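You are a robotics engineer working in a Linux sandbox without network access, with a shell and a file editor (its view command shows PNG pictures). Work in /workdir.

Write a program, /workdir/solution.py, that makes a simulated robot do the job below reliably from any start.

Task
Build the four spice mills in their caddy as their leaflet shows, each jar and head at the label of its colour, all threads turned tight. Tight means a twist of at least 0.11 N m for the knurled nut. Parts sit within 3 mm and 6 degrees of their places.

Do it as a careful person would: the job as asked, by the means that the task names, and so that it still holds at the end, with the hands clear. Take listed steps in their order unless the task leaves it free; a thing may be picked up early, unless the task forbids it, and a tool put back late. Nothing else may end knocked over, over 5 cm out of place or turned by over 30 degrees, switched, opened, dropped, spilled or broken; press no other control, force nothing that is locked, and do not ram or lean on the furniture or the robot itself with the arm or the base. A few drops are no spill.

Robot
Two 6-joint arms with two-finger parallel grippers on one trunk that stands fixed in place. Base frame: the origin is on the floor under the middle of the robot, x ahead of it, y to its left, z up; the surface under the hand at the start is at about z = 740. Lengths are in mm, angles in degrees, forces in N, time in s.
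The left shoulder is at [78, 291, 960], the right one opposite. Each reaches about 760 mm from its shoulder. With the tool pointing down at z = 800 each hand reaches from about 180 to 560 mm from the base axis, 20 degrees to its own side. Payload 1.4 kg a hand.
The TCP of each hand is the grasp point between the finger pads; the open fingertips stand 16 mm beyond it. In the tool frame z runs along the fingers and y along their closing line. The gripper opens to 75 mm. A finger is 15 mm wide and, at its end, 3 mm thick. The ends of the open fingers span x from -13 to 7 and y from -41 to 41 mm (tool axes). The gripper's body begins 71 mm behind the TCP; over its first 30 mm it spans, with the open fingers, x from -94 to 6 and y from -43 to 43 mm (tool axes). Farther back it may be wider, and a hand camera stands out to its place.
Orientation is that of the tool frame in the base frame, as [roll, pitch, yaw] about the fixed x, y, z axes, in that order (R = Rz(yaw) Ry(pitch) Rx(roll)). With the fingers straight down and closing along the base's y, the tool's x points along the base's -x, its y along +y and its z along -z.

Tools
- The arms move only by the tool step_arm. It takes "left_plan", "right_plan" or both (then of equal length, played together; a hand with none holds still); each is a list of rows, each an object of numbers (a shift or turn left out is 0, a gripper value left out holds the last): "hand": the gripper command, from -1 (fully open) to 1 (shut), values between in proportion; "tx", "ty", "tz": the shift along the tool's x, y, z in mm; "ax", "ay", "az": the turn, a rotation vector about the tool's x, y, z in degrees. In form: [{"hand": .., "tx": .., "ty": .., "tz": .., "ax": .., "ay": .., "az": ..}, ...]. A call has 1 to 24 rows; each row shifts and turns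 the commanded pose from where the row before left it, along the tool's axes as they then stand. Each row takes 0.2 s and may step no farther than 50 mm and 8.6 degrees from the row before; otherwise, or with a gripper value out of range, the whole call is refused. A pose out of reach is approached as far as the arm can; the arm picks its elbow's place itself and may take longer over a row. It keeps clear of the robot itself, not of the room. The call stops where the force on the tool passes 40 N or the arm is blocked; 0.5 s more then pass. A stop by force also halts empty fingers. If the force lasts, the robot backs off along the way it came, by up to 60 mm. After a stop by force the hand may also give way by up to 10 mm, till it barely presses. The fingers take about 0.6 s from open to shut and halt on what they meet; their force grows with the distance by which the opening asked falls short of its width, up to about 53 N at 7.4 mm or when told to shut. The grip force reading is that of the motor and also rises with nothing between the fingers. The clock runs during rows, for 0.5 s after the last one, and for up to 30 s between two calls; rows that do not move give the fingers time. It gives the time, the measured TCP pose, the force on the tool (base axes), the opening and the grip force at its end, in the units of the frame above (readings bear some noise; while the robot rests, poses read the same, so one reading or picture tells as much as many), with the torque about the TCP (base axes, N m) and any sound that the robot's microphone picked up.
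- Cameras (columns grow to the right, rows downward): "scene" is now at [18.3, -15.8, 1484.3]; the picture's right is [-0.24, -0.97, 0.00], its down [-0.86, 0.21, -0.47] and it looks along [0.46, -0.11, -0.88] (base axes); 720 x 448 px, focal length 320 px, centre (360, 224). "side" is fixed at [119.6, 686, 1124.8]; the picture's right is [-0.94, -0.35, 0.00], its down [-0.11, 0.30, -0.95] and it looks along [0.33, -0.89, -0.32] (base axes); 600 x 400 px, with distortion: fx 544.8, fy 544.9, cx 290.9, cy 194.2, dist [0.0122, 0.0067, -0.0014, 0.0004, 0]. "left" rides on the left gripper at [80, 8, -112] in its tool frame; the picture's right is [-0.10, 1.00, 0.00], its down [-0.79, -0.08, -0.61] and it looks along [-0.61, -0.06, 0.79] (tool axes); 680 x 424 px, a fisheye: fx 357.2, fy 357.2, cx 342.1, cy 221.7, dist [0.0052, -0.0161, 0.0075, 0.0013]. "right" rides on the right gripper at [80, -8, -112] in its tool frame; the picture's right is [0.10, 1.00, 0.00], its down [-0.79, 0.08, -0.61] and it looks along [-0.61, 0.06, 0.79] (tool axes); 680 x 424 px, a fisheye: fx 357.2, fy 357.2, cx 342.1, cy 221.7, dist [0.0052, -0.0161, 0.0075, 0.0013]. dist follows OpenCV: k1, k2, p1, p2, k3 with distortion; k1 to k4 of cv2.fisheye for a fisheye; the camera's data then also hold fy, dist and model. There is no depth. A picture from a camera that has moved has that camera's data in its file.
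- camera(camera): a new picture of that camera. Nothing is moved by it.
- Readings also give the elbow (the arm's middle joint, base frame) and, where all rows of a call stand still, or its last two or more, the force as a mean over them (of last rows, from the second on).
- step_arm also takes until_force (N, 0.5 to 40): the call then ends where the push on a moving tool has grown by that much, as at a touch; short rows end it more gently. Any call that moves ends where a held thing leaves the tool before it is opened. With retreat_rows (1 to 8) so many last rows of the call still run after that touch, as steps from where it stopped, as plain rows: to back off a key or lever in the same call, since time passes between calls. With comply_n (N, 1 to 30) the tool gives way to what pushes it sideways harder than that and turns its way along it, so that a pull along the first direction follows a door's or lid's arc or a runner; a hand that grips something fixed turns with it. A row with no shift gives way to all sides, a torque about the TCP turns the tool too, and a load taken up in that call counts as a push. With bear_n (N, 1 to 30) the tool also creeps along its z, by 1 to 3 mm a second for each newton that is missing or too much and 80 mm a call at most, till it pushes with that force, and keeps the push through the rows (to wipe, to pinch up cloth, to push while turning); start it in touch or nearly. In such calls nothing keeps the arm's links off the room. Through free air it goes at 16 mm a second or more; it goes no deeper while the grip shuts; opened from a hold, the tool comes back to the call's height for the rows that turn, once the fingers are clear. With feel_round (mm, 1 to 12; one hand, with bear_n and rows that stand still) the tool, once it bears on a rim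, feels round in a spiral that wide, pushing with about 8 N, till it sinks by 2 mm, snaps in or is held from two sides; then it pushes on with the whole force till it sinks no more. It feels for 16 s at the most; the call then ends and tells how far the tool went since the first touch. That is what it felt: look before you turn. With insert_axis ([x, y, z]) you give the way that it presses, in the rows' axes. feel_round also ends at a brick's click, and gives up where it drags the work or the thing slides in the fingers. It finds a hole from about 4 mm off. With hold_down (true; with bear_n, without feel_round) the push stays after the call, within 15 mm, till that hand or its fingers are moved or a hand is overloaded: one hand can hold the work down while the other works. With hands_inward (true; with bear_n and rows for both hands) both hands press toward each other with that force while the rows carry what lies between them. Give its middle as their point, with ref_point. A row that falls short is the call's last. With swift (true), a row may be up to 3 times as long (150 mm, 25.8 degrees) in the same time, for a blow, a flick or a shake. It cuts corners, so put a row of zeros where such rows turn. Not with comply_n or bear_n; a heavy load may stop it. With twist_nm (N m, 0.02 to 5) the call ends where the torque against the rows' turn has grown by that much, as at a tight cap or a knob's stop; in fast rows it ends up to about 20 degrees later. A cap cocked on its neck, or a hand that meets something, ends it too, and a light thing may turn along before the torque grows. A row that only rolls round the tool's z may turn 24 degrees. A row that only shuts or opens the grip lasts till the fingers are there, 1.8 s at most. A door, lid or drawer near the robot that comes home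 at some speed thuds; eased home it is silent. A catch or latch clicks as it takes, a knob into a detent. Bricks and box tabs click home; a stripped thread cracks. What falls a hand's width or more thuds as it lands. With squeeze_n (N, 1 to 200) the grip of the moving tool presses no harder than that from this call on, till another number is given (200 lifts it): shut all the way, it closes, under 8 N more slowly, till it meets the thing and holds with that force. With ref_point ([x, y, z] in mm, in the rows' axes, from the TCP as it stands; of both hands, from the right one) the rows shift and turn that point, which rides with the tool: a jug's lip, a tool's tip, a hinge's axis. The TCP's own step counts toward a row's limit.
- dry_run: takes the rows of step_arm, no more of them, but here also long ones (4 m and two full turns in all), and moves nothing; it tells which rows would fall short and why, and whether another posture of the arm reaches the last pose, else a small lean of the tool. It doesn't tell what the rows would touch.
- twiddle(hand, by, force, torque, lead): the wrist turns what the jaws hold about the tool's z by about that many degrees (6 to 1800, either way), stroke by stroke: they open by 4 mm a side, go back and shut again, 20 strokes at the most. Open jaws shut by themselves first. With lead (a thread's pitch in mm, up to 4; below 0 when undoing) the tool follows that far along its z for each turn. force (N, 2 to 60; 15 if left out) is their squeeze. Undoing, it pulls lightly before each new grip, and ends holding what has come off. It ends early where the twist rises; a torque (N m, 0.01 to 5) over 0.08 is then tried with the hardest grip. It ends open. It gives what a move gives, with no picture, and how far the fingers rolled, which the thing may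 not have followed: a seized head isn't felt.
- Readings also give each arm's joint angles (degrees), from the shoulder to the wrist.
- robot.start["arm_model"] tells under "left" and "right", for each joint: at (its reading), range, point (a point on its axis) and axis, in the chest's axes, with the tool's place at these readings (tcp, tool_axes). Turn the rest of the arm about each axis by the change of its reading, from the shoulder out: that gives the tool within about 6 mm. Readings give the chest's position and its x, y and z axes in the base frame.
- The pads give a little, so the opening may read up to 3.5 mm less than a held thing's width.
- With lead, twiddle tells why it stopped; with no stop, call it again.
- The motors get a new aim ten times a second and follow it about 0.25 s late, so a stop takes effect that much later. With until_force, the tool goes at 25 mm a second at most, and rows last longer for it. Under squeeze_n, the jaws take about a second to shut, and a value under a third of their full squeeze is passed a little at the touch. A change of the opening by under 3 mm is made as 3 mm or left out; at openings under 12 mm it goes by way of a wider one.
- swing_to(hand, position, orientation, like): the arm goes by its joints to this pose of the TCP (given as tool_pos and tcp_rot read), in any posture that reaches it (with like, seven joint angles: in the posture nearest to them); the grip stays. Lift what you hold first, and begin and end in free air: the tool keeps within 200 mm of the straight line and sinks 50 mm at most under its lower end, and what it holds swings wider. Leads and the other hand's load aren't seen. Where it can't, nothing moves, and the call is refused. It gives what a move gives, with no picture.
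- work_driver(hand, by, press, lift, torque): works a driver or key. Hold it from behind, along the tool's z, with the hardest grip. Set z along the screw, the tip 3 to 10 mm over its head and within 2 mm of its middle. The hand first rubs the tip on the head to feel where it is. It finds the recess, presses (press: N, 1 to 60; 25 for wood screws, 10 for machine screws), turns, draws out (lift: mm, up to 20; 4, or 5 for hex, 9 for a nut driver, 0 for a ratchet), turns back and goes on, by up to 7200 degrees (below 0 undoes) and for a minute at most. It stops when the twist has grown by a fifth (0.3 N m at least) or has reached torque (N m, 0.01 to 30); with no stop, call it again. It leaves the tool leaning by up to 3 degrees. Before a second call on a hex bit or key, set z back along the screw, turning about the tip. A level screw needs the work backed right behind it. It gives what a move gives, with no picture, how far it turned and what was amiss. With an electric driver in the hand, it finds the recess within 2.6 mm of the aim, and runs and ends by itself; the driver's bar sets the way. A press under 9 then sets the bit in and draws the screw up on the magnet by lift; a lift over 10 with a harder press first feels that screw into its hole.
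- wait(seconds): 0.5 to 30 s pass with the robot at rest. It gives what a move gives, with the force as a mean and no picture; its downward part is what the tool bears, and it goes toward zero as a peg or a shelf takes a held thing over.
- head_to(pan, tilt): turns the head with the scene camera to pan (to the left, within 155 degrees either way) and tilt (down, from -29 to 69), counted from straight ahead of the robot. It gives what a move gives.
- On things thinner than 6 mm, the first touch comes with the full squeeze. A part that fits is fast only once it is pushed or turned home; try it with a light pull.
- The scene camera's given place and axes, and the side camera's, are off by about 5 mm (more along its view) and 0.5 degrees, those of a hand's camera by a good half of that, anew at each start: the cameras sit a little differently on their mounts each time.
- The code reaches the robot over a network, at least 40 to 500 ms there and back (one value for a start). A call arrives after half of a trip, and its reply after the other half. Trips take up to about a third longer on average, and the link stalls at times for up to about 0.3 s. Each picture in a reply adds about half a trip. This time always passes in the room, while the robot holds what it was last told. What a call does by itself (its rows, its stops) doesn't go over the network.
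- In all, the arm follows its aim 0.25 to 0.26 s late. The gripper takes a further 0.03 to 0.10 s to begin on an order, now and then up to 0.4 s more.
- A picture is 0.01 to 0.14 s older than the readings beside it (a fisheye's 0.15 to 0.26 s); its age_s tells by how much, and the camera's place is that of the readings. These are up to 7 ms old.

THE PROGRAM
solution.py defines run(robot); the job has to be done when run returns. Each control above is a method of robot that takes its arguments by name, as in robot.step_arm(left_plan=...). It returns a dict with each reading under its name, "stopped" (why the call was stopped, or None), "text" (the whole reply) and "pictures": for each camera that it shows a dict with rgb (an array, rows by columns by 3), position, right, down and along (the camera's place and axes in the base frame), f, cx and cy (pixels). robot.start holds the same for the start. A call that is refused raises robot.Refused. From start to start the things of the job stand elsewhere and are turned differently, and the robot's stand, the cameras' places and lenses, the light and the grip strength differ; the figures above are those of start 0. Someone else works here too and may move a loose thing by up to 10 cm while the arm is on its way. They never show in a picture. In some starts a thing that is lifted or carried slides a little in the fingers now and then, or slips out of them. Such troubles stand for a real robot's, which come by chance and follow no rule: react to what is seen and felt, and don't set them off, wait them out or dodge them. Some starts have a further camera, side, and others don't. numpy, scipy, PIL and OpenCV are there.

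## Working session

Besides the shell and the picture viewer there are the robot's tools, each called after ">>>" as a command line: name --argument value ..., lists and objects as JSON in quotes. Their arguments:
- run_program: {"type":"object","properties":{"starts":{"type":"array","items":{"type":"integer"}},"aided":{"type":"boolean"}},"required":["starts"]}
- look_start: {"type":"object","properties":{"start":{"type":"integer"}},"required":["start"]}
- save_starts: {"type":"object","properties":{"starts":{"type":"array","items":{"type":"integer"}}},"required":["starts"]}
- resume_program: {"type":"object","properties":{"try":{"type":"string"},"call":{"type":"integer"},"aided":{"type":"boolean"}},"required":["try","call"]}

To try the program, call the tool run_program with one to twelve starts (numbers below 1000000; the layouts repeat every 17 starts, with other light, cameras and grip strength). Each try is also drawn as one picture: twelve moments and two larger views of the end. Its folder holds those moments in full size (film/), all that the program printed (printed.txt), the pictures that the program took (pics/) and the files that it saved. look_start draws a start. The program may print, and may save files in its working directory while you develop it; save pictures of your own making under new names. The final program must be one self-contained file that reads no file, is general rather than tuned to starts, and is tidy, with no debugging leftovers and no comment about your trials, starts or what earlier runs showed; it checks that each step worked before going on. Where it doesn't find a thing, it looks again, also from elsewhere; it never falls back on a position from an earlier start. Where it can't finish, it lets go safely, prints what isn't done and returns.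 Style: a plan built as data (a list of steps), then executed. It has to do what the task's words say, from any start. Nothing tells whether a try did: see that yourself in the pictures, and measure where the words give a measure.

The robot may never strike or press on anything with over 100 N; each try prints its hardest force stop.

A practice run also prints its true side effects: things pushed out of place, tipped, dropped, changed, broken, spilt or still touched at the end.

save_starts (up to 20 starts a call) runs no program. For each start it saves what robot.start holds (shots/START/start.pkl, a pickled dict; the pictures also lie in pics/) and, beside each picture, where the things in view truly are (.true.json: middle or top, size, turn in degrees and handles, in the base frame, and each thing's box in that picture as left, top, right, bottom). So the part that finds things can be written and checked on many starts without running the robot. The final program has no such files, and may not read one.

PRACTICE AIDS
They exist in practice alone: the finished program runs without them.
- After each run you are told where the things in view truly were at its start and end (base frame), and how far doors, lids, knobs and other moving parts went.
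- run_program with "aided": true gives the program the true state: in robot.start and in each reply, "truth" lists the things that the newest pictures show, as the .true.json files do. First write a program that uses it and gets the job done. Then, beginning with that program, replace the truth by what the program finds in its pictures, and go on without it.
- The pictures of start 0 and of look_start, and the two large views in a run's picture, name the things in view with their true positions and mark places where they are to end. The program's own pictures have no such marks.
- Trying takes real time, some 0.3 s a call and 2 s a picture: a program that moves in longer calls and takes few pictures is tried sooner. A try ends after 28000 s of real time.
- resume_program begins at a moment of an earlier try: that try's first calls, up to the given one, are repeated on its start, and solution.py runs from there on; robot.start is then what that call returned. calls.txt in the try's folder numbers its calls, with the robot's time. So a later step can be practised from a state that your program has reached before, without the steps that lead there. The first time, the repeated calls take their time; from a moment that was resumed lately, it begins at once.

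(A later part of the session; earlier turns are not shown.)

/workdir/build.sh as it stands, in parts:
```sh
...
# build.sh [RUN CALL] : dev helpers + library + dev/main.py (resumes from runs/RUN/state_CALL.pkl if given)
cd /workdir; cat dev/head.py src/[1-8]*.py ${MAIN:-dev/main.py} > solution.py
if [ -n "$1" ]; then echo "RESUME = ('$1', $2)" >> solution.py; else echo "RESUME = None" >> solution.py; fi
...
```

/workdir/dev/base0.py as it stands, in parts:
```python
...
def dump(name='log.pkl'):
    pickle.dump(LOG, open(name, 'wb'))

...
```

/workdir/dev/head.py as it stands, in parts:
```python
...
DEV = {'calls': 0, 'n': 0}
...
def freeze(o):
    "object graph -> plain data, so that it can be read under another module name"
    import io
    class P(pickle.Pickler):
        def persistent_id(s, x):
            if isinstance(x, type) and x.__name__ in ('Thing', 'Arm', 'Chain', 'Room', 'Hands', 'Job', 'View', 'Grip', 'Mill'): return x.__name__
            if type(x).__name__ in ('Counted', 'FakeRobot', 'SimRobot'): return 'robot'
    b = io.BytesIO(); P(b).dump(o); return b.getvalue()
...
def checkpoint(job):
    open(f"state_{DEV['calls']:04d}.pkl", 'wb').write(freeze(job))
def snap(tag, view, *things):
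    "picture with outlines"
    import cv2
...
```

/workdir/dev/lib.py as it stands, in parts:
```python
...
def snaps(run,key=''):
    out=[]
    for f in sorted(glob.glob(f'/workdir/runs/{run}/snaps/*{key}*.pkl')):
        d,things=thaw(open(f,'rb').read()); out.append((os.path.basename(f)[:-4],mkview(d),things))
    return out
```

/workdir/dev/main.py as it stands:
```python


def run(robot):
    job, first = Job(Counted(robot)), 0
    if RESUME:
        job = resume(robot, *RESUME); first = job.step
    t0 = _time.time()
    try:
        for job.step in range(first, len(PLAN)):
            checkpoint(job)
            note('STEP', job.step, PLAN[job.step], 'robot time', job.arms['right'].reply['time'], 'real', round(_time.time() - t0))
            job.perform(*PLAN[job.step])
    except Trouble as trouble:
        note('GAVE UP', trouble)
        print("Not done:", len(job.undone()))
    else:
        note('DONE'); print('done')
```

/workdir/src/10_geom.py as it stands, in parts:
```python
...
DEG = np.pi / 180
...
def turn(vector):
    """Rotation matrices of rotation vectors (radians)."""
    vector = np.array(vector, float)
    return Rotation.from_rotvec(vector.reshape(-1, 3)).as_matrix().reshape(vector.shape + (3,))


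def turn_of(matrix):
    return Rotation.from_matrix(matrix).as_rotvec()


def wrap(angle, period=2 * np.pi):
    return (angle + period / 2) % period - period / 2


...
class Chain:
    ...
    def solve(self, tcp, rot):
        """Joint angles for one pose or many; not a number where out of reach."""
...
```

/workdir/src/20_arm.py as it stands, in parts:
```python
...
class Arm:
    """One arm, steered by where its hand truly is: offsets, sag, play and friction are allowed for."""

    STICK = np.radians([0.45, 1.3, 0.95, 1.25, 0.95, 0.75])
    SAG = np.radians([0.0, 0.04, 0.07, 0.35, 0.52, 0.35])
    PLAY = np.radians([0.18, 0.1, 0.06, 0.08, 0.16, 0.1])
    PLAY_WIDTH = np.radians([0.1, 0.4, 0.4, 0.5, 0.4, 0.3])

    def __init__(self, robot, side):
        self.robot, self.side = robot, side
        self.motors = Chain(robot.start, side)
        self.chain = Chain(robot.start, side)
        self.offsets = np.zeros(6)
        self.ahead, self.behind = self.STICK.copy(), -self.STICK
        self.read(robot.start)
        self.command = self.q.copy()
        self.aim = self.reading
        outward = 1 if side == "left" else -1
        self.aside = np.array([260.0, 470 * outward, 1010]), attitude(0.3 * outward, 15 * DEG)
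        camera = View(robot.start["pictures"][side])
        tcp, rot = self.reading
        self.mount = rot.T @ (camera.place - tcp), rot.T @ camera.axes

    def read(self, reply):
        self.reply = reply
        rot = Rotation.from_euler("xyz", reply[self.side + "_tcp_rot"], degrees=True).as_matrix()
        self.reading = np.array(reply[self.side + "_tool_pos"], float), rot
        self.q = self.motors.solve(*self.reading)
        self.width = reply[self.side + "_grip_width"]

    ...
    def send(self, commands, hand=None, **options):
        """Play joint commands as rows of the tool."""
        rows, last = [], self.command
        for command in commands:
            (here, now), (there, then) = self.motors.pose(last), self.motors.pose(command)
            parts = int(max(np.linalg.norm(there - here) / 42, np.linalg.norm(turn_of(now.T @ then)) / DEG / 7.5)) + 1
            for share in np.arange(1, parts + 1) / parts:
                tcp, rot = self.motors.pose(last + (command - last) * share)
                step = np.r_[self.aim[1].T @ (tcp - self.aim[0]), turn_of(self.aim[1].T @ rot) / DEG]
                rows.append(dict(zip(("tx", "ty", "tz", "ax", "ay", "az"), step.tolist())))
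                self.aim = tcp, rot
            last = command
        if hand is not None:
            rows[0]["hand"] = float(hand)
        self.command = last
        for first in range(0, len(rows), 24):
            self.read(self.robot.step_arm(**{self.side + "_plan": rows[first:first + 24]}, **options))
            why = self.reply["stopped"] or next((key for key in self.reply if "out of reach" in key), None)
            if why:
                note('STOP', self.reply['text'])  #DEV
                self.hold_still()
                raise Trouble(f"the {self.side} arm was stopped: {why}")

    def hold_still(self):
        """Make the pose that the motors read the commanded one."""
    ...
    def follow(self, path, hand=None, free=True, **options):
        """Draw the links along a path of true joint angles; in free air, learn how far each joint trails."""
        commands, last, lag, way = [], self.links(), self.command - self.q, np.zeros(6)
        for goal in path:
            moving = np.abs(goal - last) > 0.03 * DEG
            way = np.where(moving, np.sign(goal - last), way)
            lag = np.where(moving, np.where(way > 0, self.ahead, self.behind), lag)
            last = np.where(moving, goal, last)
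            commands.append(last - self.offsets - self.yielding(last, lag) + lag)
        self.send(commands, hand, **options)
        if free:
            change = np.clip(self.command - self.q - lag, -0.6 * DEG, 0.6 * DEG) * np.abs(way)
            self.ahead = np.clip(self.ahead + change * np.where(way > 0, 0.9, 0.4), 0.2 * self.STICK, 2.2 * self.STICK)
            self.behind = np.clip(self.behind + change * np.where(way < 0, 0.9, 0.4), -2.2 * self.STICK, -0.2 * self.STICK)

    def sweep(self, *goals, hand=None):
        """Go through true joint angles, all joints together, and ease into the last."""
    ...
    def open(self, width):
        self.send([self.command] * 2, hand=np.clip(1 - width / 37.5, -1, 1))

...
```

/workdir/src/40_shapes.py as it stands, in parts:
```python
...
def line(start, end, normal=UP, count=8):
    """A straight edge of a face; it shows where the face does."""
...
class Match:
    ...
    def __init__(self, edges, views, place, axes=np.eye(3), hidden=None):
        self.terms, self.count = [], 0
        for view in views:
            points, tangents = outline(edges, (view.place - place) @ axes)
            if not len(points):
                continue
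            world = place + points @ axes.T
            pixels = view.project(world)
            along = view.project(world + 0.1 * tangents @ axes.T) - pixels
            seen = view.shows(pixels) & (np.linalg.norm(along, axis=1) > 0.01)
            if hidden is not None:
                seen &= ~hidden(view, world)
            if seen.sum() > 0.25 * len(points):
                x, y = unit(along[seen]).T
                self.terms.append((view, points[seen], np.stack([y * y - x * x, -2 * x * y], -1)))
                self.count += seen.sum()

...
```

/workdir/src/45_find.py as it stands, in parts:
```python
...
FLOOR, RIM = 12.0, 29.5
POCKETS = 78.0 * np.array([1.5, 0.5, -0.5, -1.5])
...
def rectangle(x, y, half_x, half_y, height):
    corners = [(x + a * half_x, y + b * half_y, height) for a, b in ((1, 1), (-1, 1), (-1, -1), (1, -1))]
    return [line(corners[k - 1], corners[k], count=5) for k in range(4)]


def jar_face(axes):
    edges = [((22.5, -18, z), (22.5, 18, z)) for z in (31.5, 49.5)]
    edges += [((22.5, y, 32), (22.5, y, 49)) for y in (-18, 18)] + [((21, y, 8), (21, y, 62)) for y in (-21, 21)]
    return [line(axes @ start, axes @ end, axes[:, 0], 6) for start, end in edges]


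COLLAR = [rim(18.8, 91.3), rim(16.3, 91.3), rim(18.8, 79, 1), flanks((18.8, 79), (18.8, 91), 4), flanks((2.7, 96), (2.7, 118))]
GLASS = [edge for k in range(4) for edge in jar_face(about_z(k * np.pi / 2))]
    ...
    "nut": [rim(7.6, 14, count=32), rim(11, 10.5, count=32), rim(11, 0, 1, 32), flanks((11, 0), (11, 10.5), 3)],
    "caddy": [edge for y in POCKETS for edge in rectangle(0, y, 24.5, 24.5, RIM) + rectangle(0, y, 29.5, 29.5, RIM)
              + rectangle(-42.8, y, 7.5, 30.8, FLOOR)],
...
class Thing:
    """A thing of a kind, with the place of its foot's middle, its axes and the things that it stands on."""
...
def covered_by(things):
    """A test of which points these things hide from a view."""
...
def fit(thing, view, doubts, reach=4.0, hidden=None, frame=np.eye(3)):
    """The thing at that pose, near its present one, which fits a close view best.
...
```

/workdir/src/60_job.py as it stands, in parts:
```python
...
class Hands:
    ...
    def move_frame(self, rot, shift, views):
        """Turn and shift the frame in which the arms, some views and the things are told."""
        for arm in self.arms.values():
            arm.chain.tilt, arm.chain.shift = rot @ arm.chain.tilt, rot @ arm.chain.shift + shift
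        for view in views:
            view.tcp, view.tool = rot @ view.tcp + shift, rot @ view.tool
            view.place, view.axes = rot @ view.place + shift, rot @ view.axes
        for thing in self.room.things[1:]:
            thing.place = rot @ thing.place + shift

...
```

View /workdir/v/a.png

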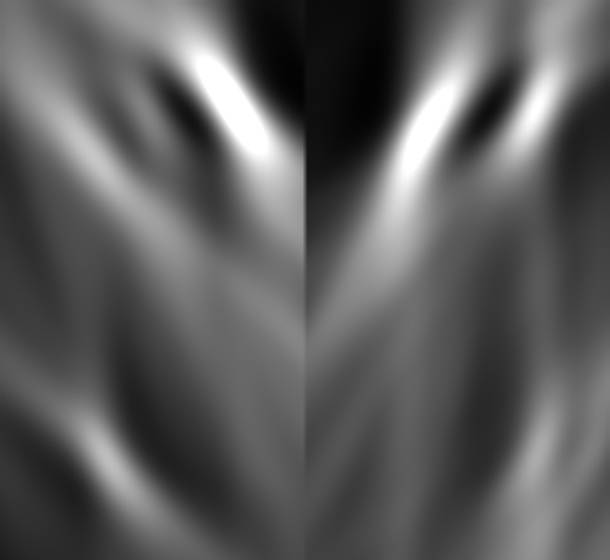

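```bash
cd /workdir && python - <<'E'
p='src/45_find.py'; s=open(p).read()
a=s.index("def jar_face"); b=s.index("COLLAR =")
s=s[:a]+'''def jar_face(axes):
    edges = [((x, -18, z), (x, 18, z)) for x, z in ((22.5, 1.5), (21.3, 6.8), (22.6, 34.6), (22.6, 52.1))]
    edges += [((22.6, y, 35), (22.6, y, 52)) for y in (-18, 18)] + [((21, y, 8), (21, y, 64)) for y in (-21, 21)]
    return [line(axes @ start, axes @ end, axes[:, 0], 6) for start, end in edges]


'''+s[b:]
s=s.replace("rectangle(0, y, 24.5, 24.5, RIM)","rectangle(0, y, 25, 25, RIM)")
open(p,'w').write(s)
p='src/40_shapes.py'; s=open(p).read()
s=s.replace("if seen.sum() > 0.25 * len(points):","if seen.sum() > min(0.25 * len(points), 30):")
open(p,'w').write(s)
p='src/20_arm.py'; s=open(p).read()
s=s.replace('''                step = np.r_[self.aim[1].T @ (tcp - self.aim[0]), turn_of(self.aim[1].T @ rot) / DEG]
                rows.append(dict(zip(("tx", "ty", "tz", "ax", "ay", "az"), step.tolist())))
                self.aim = tcp, rot
''','''                place, axes = self.aim
                shift, swing = (axes.T @ (tcp - place)).round(1), (turn_of(axes.T @ rot) / DEG).round(2)
                rows.append(dict(zip(("tx", "ty", "tz", "ax", "ay", "az"), [*shift.tolist(), *swing.tolist()])))
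                self.aim = place + axes @ shift, axes @ turn(swing * DEG)
''').replace('"""Play joint commands as rows of the tool."""','"""Play joint commands as rows of the tool, rounded as the robot rounds them."""')
s=s.replace('''        self.send(commands, hand, **options)
''','''        before = self.q, self.command  #DEV
        self.send(commands, hand, **options)
        DEV.setdefault('trace', []).append((self.side, DEV['calls'], *before, self.q, self.command, np.array(commands), way, lag, free, self.width))  #DEV
''')
s=s.replace("np.where(way > 0, 0.9, 0.4)","np.where(way > 0, 0.5, 0.2)").replace("np.where(way < 0, 0.9, 0.4)","np.where(way < 0, 0.5, 0.2)")
s=s.replace("STICK = np.radians([0.45, 1.3, 0.95, 1.25, 0.95, 0.75])","STICK = np.radians([0.47, 1.4, 1.05, 1.22, 0.87, 0.73])\n    DROOP = np.radians([0.0, -0.22, -0.2, 0.0, 0.0, 0.0])")
s=s.replace("self.STICK.copy(), -self.STICK","self.DROOP + self.STICK, self.DROOP - self.STICK")
open(p,'w').write(s)
p='src/60_job.py'; s=open(p).read()
s=s.replace('''        for arm in self.arms.values():
            arm.sweep(arm.chain.solve(*arm.aside))
        for side''','''        for arm in self.arms.values():
            arm.hold_still()
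            arm.sweep(arm.chain.solve(*arm.aside))
        for side''')
open(p,'w').write(s)
p='dev/head.py'; s=open(p).read()
s=s.replace('''write(freeze(job))
''','''write(freeze(job))
    pickle.dump(DEV.get('trace', []), open('trace.pkl', 'wb'))
''')
open(p,'w').write(s)
E
cd dev; cat > j5.py <<'E'
from s1 import *
S=snaps('020_start0')
for n,v,t in S:
    if 'caddy' not in n or len(t)<2: continue
    c,jar=t; c=Thing('caddy',c.place,c.axes); zc=c.place[2]
    cad=fit(c,v,(3,3,2,0,0,.5),4,covered_by([jar])); f=fit(jar,v,(3,1,3,1,4,2),4,frame=v.tool)
    y=POCKETS[np.abs(POCKETS-((jar.place-c.place)@c.axes)[1]).argmin()]
    rel=lambda a,b:((a.place-b.place)@b.axes-[0,y,12],turn_of(b.axes.T@a.axes)/DEG)
    o,r=rel(f,cad); print(n[:4],'old',rel(jar,c)[0],'new',o,np.r_[r[:2],wrap(r[2],90)],'cad dz',round(cad.place[2]-zc,1),round(cad.score,2),round(f.score,2))
E
python j5.py
```

```text
0100 old [-1.87 -1.81 65.4 ] new [-2.77 -1.33 65.61] [ 0.7  -0.84 -1.13] cad dz 0.3 1.51 1.19
0103 old [-0.64  0.78 31.91] new [-1.89  1.15 32.36] [0.14 0.71 0.03] cad dz -0.1 1.47 1.06
0105 old [ 0.51 -0.32 22.77] new [-1.38  0.08 23.11] [ 0.18  0.69 -0.65] cad dz 0.1 1.48 1.0
0111 old [-3.26 -1.93 17.5 ] new [-4.21 -0.9  15.47] [-0.58  1.16 -2.46] cad dz 2.3 1.49 1.06
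0114 old [-3.63 -1.47 17.4 ] new [-5.14 -0.04 15.56] [-0.49  1.84 -0.4 ] cad dz 2.1 1.48 1.05
0117 old [-3.43 -1.54 17.41] new [-5.08 -0.03 15.37] [-0.48  1.93 -0.62] cad dz 2.4 1.48 1.08
0120 old [-2.96 -1.53 17.38] new [-4.58 -0.14 15.21] [-0.49  2.06 -0.77] cad dz 2.5 1.42 1.08
0123 old [-2.44 -1.54 17.39] new [-4.38 -0.27 15.37] [-0.45  2.1  -1.57] cad dz 2.4 1.5 1.09
0126 old [-3.14 -1.85 17.14] new [-4.84  0.18 15.15] [-0.38  2.49 -0.16] cad dz 2.4 1.45 1.08
0129 old [-2.94 -1.4  17.16] new [-4.85  0.18 15.29] [-0.31  2.42  0.06] cad dz 2.3 1.45 1.1
0132 old [-2.72 -1.16 17.2 ] new [-4.62  0.13 15.3 ] [-0.32  2.49 -0.03] cad dz 2.4 1.45 1.08
0157 old [-0.73 -1.85 65.35] new [-0.18 -1.51 64.98] [-0.28 -0.16 -0.02] cad dz 0.4 1.47 1.2
0160 old [-1.16 -0.74 31.34] new [-1.15 -0.43 30.7 ] [0.18 0.25 0.09] cad dz 0.4 1.5 1.06
0162 old [ 1.16 -0.87 25.15] new [ 0.73 -0.55 24.55] [ 0.19 -0.06  0.55] cad dz 0.5 1.5 1.04
0186 old [-8.06 -7.55 57.4 ] new [-6.37 -7.42 56.14] [-0.76  0.86 -0.18] cad dz 0.6 1.4 1.29
0189 old [-0.11 -2.44 32.39] new [ 1.07 -2.43 31.3 ] [-0.02  0.15 -0.09] cad dz 0.6 1.44 1.3
0191 old [-0.53 -0.53 22.89] new [ 0.39 -0.35 22.12] [ 0.27 -0.1   0.15] cad dz 0.3 1.45 1.27
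0197 old [-0.22  2.54 17.12] new [ 1.9   1.27 13.78] [ 0.12 -0.05  1.34] cad dz 2.8 1.45 1.23
0200 old [ 0.09  2.96 16.55] new [ 2.16  1.49 13.39] [-0.06 -0.13  0.01] cad dz 2.7 1.39 1.2
0203 old [ 0.12  3.05 16.49] new [ 2.24  1.61 13.2 ] [-0.05 -0.05  0.06] cad dz 2.8 1.38 1.2
0226 old [13.4  -6.3  61.12] new [13.79 -5.8  61.15] [ 0.12 -1.32 -0.68] cad dz 0.1 1.28 1.37
0229 old [-3.22 -0.37 29.93] new [-2.9  -0.42 29.41] [-0.24  0.3   0.42] cad dz 0.6 1.25 1.31
0231 old [ 1.02 -1.51 25.16] new [ 1.65 -1.43 24.52] [ 0.15 -0.28  0.42] cad dz 0.7 1.27 1.3
0281 old [-2.52 -2.56 62.18] new [-2.95 -2.29 61.48] [-0.19  0.2  -0.73] cad dz 0.3 0.96 1.22
0284 old [-1.13  0.5  32.15] new [-2.77  0.73 31.28] [-0.48  0.44  0.63] cad dz 0.9 1.0 1.07
0286 old [ 5.85 -0.65 24.71] new [ 4.05 -0.45 24.6 ] [-0.19  0.59 -0.04] cad dz 0.3 1.06 1.05
```

```bash
cd /workdir && ls && cat build.sh && wc -l src/* dev/head.py dev/main.py
```

```text
__pycache__
build.sh
dev
mont.py
pics
runs
shots
solution.py
src
start0
tab.py
v
#!/bin/bash
# build.sh [RUN CALL] : dev helpers + library + dev/main.py (resumes from runs/RUN/state_CALL.pkl if given)
cd /workdir; cat dev/head.py src/[1-8]*.py ${MAIN:-dev/main.py} > solution.py
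if [ -n "$1" ]; then echo "RESUME = ('$1', $2)" >> solution.py; else echo "RESUME = None" >> solution.py; fi
python -m py_compile solution.py
  127 src/10_geom.py
  248 src/20_arm.py
   87 src/30_calib.py
  100 src/40_shapes.py
  240 src/45_find.py
   79 src/50_room.py
  140 src/55_plan.py
  180 src/60_job.py
  292 src/70_skills.py
  181 src/80_steps.py
   58 dev/head.py
   17 dev/main.py
 1749 total
```

```bash
cd /workdir && cat src/10_geom.py src/20_arm.py
```

```text
import itertools
from collections import namedtuple

import cv2
import numpy as np
from scipy import ndimage, sparse
from scipy.optimize import linear_sum_assignment
from scipy.spatial.transform import Rotation

DEG = np.pi / 180
UP = np.array([0.0, 0.0, 1.0])


# ---------------------------------------------------------------- geometry

def turn(vector):
    """Rotation matrices of rotation vectors (radians)."""
    vector = np.array(vector, float)
    return Rotation.from_rotvec(vector.reshape(-1, 3)).as_matrix().reshape(vector.shape + (3,))


def turn_of(matrix):
    return Rotation.from_matrix(matrix).as_rotvec()


def wrap(angle, period=2 * np.pi):
    return (angle + period / 2) % period - period / 2


def unit(v):
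    return v / (np.linalg.norm(v, axis=-1, keepdims=True) + 1e-12)


def about_z(angle):
    return turn(np.multiply.outer(angle, UP))


def lattice(*axes):
    return np.stack(np.meshgrid(*axes, indexing="ij"), -1).reshape(-1, len(axes))


def span(half, step):
    return np.arange(-int(half / step), int(half / step) + 1) * step


def attitude(yaw, lean=0.0):
    """Tool axes for fingers that point down, lean toward the heading `yaw` and close level."""
    yaw, lean = np.broadcast_arrays(yaw, lean)
    angles = np.stack([yaw, np.pi - lean], -1)
    return Rotation.from_euler("ZY", angles).as_matrix()


class Chain:
    """Kinematics of one arm, from the robot's own arm model."""

    SQUARE = np.radians([0, 0, 90, 90, 90, 0])

    def __init__(self, start, side):
        model = start["arm_model"][side]
        self.joints = [i for i, axis in enumerate(model["axis"]) if any(axis)]
        self.limits = np.radians(np.array(model["range"])[self.joints])
        self.zero = np.radians(np.array(model["at"])[self.joints])
        chest = np.array(start["chest position"], float)
        self.points = np.array(model["point"])[self.joints] + chest
        self.axes = unit(np.array(model["axis"])[self.joints])
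        self.tcp = np.array(model["tcp"]) + chest
        self.tilt, self.shift = np.eye(3), np.zeros(3)
        self.tool = Rotation.from_matrix(np.array(model["tool_axes"]).T).as_matrix()
        tcp, tool, points, axes = self.frames(self.SQUARE)
        self.tcp, self.tool, self.points, self.axes = tcp, tool.round(), points, axes.round()
        self.zero = self.SQUARE
        self.points[:, 1] = self.tcp[1] = points[0, 1]
        self.signs = self.axes.sum(1)
        wrist = np.array([points[5, 0], points[0, 1], points[4, 2]])
        self.wrist = self.tool.T @ (wrist - self.tcp)
        self.drop = points[3, 2] - wrist[2]

    def frames(self, q):
        """TCP, tool axes, joint points and joint axes at joint angles q."""
        steps = turn(self.axes * (q - self.zero)[:, None])
        rot, shift, points, axes = self.tilt, self.shift, [], []
        for point, axis, step in zip(self.points, self.axes, steps):
            points.append(rot @ point + shift)
            axes.append(rot @ axis)
            shift = shift + rot @ (point - step @ point)
            rot = rot @ step
        return rot @ self.tcp + shift, rot @ self.tool, np.array(points), np.array(axes)

    def pose(self, q):
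        return self.frames(q)[:2]

    def jacobian(self, q):
        tcp, _, points, axes = self.frames(q)
        return np.vstack([np.cross(axes, tcp - points).T, axes.T])

    def solve(self, tcp, rot):
        """Joint angles for one pose or many; not a number where out of reach."""
        base, shoulder, elbow, pitch = self.points[:4]
        tcp, rot = (tcp - self.shift) @ self.tilt, self.tilt.T @ rot
        wrist = tcp + rot @ self.wrist - base
        heading = np.arctan2(wrist[..., 1], wrist[..., 0])
        local = turn(-heading[..., None] * UP) @ rot @ self.tool.T
        bend = np.arctan2(local[..., 0, 2], local[..., 2, 2])
        sway = -np.arcsin(np.clip(local[..., 1, 2], -1, 1))
        roll = np.arctan2(local[..., 1, 0], local[..., 1, 1])
        out = np.hypot(wrist[..., 0], wrist[..., 1]) + self.drop * np.sin(bend) - (shoulder - base)[0]
        up = wrist[..., 2] + self.drop * np.cos(bend) - (shoulder - base)[2]
        upper, fore = np.linalg.norm(elbow - shoulder), np.linalg.norm(pitch - elbow)
        kink = np.arctan2((pitch - elbow)[0], (pitch - elbow)[2])
        with np.errstate(invalid="ignore"):
            fold = np.arccos((out ** 2 + up ** 2 - upper ** 2 - fore ** 2) / (2 * upper * fore))
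        lift = np.arctan2(out, up) - np.arctan2(fore * np.sin(fold), upper + fore * np.cos(fold))
        angles = [heading, lift, fold - kink, wrap(bend - lift - fold + kink), sway, roll]
        return self.SQUARE + np.stack(angles, -1) * self.signs

    def weight(self, q, load=0.0):
        """Torque (N m) that gravity puts on each joint, with `load` kg in the hand."""
        tcp, rot, points, axes = self.frames(q)
        wrist = tcp + rot @ self.wrist
        lumps = [((points[1] + points[2]) / 2, 1.4, 2), ((points[2] + points[3]) / 2, 1.0, 3),
                 ((points[3] + wrist) / 2, 0.45, 4), (wrist + 20 * rot[:, 2], 0.4, 5),
                 (wrist + rot @ [15, 0, 75], 0.7, 6), (tcp, load, 6)]
        lever = np.cross(axes, UP)
        torque = np.zeros(6)
        for place, mass, carried_by in lumps:
            torque[:carried_by] += 9.81e-3 * mass * ((place - points) * lever).sum(1)[:carried_by]
        return torque


# ---------------------------------------------------------------- cameras

def hand_pieces(width):
    """Corners (tool frame) of the convex pieces of the gripper that its camera sees."""
    finger = np.array([(4.5, 0, 16.5), (4.5, 3, 16.5), (-9, 0, 16.5), (-9, 3, 16.5), (-36, 0, -23), (4.5, 11, -12)])
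    root = np.array([(4.5, 0, -12), (4.5, 11, -12), (-36, 0, -23), (4.5, 25, -50), (4.5, 28, -66), (4.5, 0, -66), (-75, 0, -56)])
    body = np.array([(x, y, z) for x in (-90, 5) for y in (-62, 62) for z in (-63, -110)], float)
    return [(piece + [0, width / 2, 0]) * [1, side, 1] for piece in (finger, root) for side in (1, -1)] + [body]


class View:
    """A picture with its lens and the camera's place."""

    def __init__(self, picture, place=None, axes=None):
        self.rgb = picture["rgb"]
        self.focal = np.array([picture["f"], picture.get("fy", picture["f"])])
        self.centre = np.array([picture["cx"], picture["cy"]])
        self.fisheye = picture["dist"] if picture.get("model") == "fisheye" else None
        given = np.array([picture["right"], picture["down"], picture["along"]]).T
        self.place = np.array(picture["position"]) if place is None else place
        self.axes = Rotation.from_matrix(given).as_matrix() if axes is None else axes

    def bent(self, angle):
        k, square = self.fisheye, angle * angle
        return 1 + square * (k[0] + square * (k[1] + square * (k[2] + square * k[3])))

    def pixels(self, local):
        """Pixels of points given in the camera's axes."""
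        if self.fisheye is None:
            return local[..., :2] / np.maximum(local[..., 2:], 1e-6) * self.focal + self.centre
        radius = np.hypot(local[..., 0], local[..., 1]) + 1e-9
        angle = np.arctan2(radius, local[..., 2])
        return local[..., :2] * (angle * self.bent(angle) / radius)[..., None] * self.focal + self.centre

    def project(self, points):
        return self.pixels((np.asarray(points) - self.place) @ self.axes)

    def bearings(self, pixels):
        """Unit rays, in the camera's axes, through pixels."""
        flat = (np.asarray(pixels, float) - self.centre) / self.focal
        radius = np.linalg.norm(flat, axis=-1, keepdims=True) + 1e-12
        angle = np.arctan(radius) if self.fisheye is None else radius
        for _ in range(0 if self.fisheye is None else 5):
            angle = radius / self.bent(angle)
        return np.concatenate([flat * np.sin(angle) / radius, np.cos(angle)], -1)

    def edges(self):
        if not hasattr(self, "field"):
            self.field = edge_field(self.rgb)
        return self.field

    def clear(self):
        """Mask of the picture's part that the hand does not cover."""
        if not hasattr(self, "mask"):
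            self.mask = np.zeros(self.rgb.shape[:2], np.uint8)
            self.mask[3:-3, 3:-3] = 255
            for piece in hand_pieces(self.width):
                corners = piece[:, None] + np.linspace(0, 1, 6)[:, None, None, None] * (piece - piece[:, None])
                pixels = self.project(self.tcp + corners.reshape(-1, 3) @ self.tool.T)
                cv2.fillPoly(self.mask, [cv2.convexHull(pixels.round().astype(np.int32))], 0)
            self.mask = cv2.erode(self.mask, np.ones((7, 7), np.uint8))
        return self.mask

    def shows(self, pixels):
        return sample(self.clear(), pixels.reshape(-1, 1, 2) if pixels.ndim < 3 else pixels).reshape(pixels.shape[:-1]) > 127

    def on_level(self, pixels, height):
        rays = self.bearings(pixels) @ self.axes.T
        return self.place + rays * (height - self.place[2]) / rays[..., 2:]


# ---------------------------------------------------------------- arms

STRAIGHT = 13.8 * DEG


class Trouble(Exception):
    """A step went otherwise than planned."""


class Arm:
    """One arm, steered by where its hand truly is: offsets, sag, play and friction are allowed for."""

    STICK = np.radians([0.47, 1.4, 1.05, 1.22, 0.87, 0.73])
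    DROOP = np.radians([0.0, -0.22, -0.2, 0.0, 0.0, 0.0])
    SAG = np.radians([0.0, 0.04, 0.07, 0.35, 0.52, 0.35])
    PLAY = np.radians([0.18, 0.1, 0.06, 0.08, 0.16, 0.1])
    PLAY_WIDTH = np.radians([0.1, 0.4, 0.4, 0.5, 0.4, 0.3])

    def __init__(self, robot, side):
        self.robot, self.side = robot, side
        self.motors = Chain(robot.start, side)
        self.chain = Chain(robot.start, side)
        self.offsets = np.zeros(6)
        self.ahead, self.behind = self.DROOP + self.STICK, self.DROOP - self.STICK
        self.read(robot.start)
        self.command = self.q.copy()
        self.aim = self.reading
        outward = 1 if side == "left" else -1
        self.aside = np.array([260.0, 470 * outward, 1010]), attitude(0.3 * outward, 15 * DEG)
        camera = View(robot.start["pictures"][side])
        tcp, rot = self.reading
        self.mount = rot.T @ (camera.place - tcp), rot.T @ camera.axes

    def read(self, reply):
        self.reply = reply
        rot = Rotation.from_euler("xyz", reply[self.side + "_tcp_rot"], degrees=True).as_matrix()
        self.reading = np.array(reply[self.side + "_tool_pos"], float), rot
        self.q = self.motors.solve(*self.reading)
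        self.width = reply[self.side + "_grip_width"]

    def yielding(self, q, lag):
        """How far the links stand from the motors' readings, apart from the fixed offsets."""
        return self.SAG * self.chain.weight(q) - self.PLAY * np.tanh(lag / self.PLAY_WIDTH)

    def links(self):
        return self.q + self.offsets + self.yielding(self.q, self.command - self.q)

    def pose(self):
        return self.chain.pose(self.links())

    def look(self):
        tcp, rot = self.pose()
        picture = self.robot.camera(camera=self.side)["pictures"][self.side]
        view = View(picture, tcp + rot @ self.mount[0], rot @ self.mount[1])
        view.side, view.width, view.joints = self.side, self.width, self.links() - self.offsets
        view.tcp, view.tool = tcp, rot
        view.raw = self.q, self.command - self.q  #DEV
        return view

    def send(self, commands, hand=None, **options):
        """Play joint commands as rows of the tool, rounded as the robot rounds them."""
        rows, last = [], self.command
        for command in commands:
            (here, now), (there, then) = self.motors.pose(last), self.motors.pose(command)
            parts = int(max(np.linalg.norm(there - here) / 42, np.linalg.norm(turn_of(now.T @ then)) / DEG / 7.5)) + 1
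            for share in np.arange(1, parts + 1) / parts:
                tcp, rot = self.motors.pose(last + (command - last) * share)
                place, axes = self.aim
                shift, swing = (axes.T @ (tcp - place)).round(1), (turn_of(axes.T @ rot) / DEG).round(2)
                rows.append(dict(zip(("tx", "ty", "tz", "ax", "ay", "az"), [*shift.tolist(), *swing.tolist()])))
                self.aim = place + axes @ shift, axes @ turn(swing * DEG)
            last = command
        if hand is not None:
            rows[0]["hand"] = float(hand)
        self.command = last
        for first in range(0, len(rows), 24):
            self.read(self.robot.step_arm(**{self.side + "_plan": rows[first:first + 24]}, **options))
            why = self.reply["stopped"] or next((key for key in self.reply if "out of reach" in key), None)
            if why:
                note('STOP', self.reply['text'])  #DEV
                self.hold_still()
                raise Trouble(f"the {self.side} arm was stopped: {why}")

    def hold_still(self):
        """Make the pose that the motors read the commanded one."""
        self.command, self.aim = self.q.copy(), self.reading
        angles = Rotation.from_matrix(self.aim[1]).as_euler("xyz", degrees=True)
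        try:
            self.read(self.robot.swing_to(hand=self.side, position=self.aim[0].tolist(), orientation=angles.tolist(),
                                          like=self.reply[self.side + "_joint angles"]))
        except self.robot.Refused:
            pass

    def follow(self, path, hand=None, free=True, **options):
        """Draw the links along a path of true joint angles; in free air, learn how far each joint trails."""
        commands, last, lag, way = [], self.links(), self.command - self.q, np.zeros(6)
        for goal in path:
            moving = np.abs(goal - last) > 0.03 * DEG
            way = np.where(moving, np.sign(goal - last), way)
            lag = np.where(moving, np.where(way > 0, self.ahead, self.behind), lag)
            last = np.where(moving, goal, last)
            commands.append(last - self.offsets - self.yielding(last, lag) + lag)
        before = self.q, self.command  #DEV
        self.send(commands, hand, **options)
        DEV.setdefault('trace', []).append((self.side, DEV['calls'], *before, self.q, self.command, np.array(commands), way, lag, free, self.width))  #DEV
        if free:
            change = np.clip(self.command - self.q - lag, -0.6 * DEG, 0.6 * DEG) * np.abs(way)
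            self.ahead = np.clip(self.ahead + change * np.where(way > 0, 0.5, 0.2), 0.2 * self.STICK, 2.2 * self.STICK)
            self.behind = np.clip(self.behind + change * np.where(way < 0, 0.5, 0.2), -2.2 * self.STICK, -0.2 * self.STICK)

    def sweep(self, *goals, hand=None):
        """Go through true joint angles, all joints together, and ease into the last."""
        path = [self.links()]
        for goal in goals:
            count = int(np.abs(goal - path[-1]).max() / DEG / 5) + 1
            path += list(np.linspace(path[-1], goal, count + 1)[1:])
        before, end = path[-2:]
        self.follow(path[1:-1] + [end + (before - end) * share for share in (0.4, 0.12, 0, 0)], hand, free=False)

    def ranges(self):
        """The least and the greatest true joint angles that can be commanded with the elbow well bent."""
        low, high = self.chain.limits.T + self.offsets + np.array([[3], [-3]]) * DEG
        low[2] = STRAIGHT + self.offsets[2] + 12 * DEG
        return low, high

    def reaches(self, q, margin=3.0):
        low, high = self.ranges()
        return ((q > low + margin * DEG) & (q < high - margin * DEG)).all(-1)

    def joints_for(self, tcp, rot):
        q = self.chain.solve(tcp, rot)
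        if not self.reaches(q, 0.0).all():
            raise Trouble(f"a pose lies out of the {self.side} arm's reach")
        return q

    def glide(self, tcp, rot, pace=8.0, free=True):
        """Go straight to a true pose, `pace` mm a row, and ease into it."""
        here, now = self.pose()
        swing = turn_of(rot @ now.T)
        count = int(max(np.linalg.norm(tcp - here), np.linalg.norm(swing) * 150) / pace) + 1
        shares = np.r_[np.arange(1, count), count - 0.3, count, count][:, None] / count
        self.follow(self.joints_for(here + shares * (tcp - here), turn(shares * swing) @ now), free=free)

    def miss(self, place, rot, point):
        """How far a point of the tool is from a place (mm), and the tool from some axes (degrees)."""
        here, now = self.pose()
        return np.r_[place - here - now @ point, turn_of(rot @ now.T) / DEG]

    def steer(self, place, rot, point, free=True, pace=1.2):
        """One short move of a point of the tool to a place, by only those joints that are worth their jitter."""
        q, scale = self.links(), 1 / np.array([0.5, 0.5, 1.0, 1.2, 1.2, 2.0])
        error = self.miss(place, rot, point)
        slopes = self.chain.jacobian(q)
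        slopes[:3] += np.cross(slopes[3:].T, self.pose()[1] @ point).T
        slopes[3:] /= DEG
        slopes, wanted, choices = slopes * scale[:, None], error * scale, []
        for used in lattice(*[(0, 1)] * 6)[1:]:
            step = np.linalg.lstsq(slopes * used, wanted, rcond=None)[0]
            jitter = used * np.where(step * (self.command - self.q) > 0, 0.08, 0.17) * DEG
            choices.append((((wanted - slopes @ step) ** 2).sum() + ((slopes * jitter) ** 2).sum(), step))
        step = min(choices, key=lambda choice: choice[0])[1]
        count = int(np.linalg.norm(error[:3]) / pace) + 2
        self.follow(q + step * np.minimum(np.arange(1, count + 2) / count, 1)[:, None], free=free)

    def settle(self, place, rot, point, within=(0.7, 0.7, 1.2, 1.5, 1.5, 2.5), tries=4):
        for _ in range(tries):
            if (np.abs(self.miss(place, rot, point)) < within).all():
                break
            self.steer(place, rot, point)

    def open(self, width):
        self.send([self.command] * 2, hand=np.clip(1 - width / 37.5, -1, 1))

    def shut(self, force):
        self.send([self.command] * 2, hand=1, squeeze_n=force)
```

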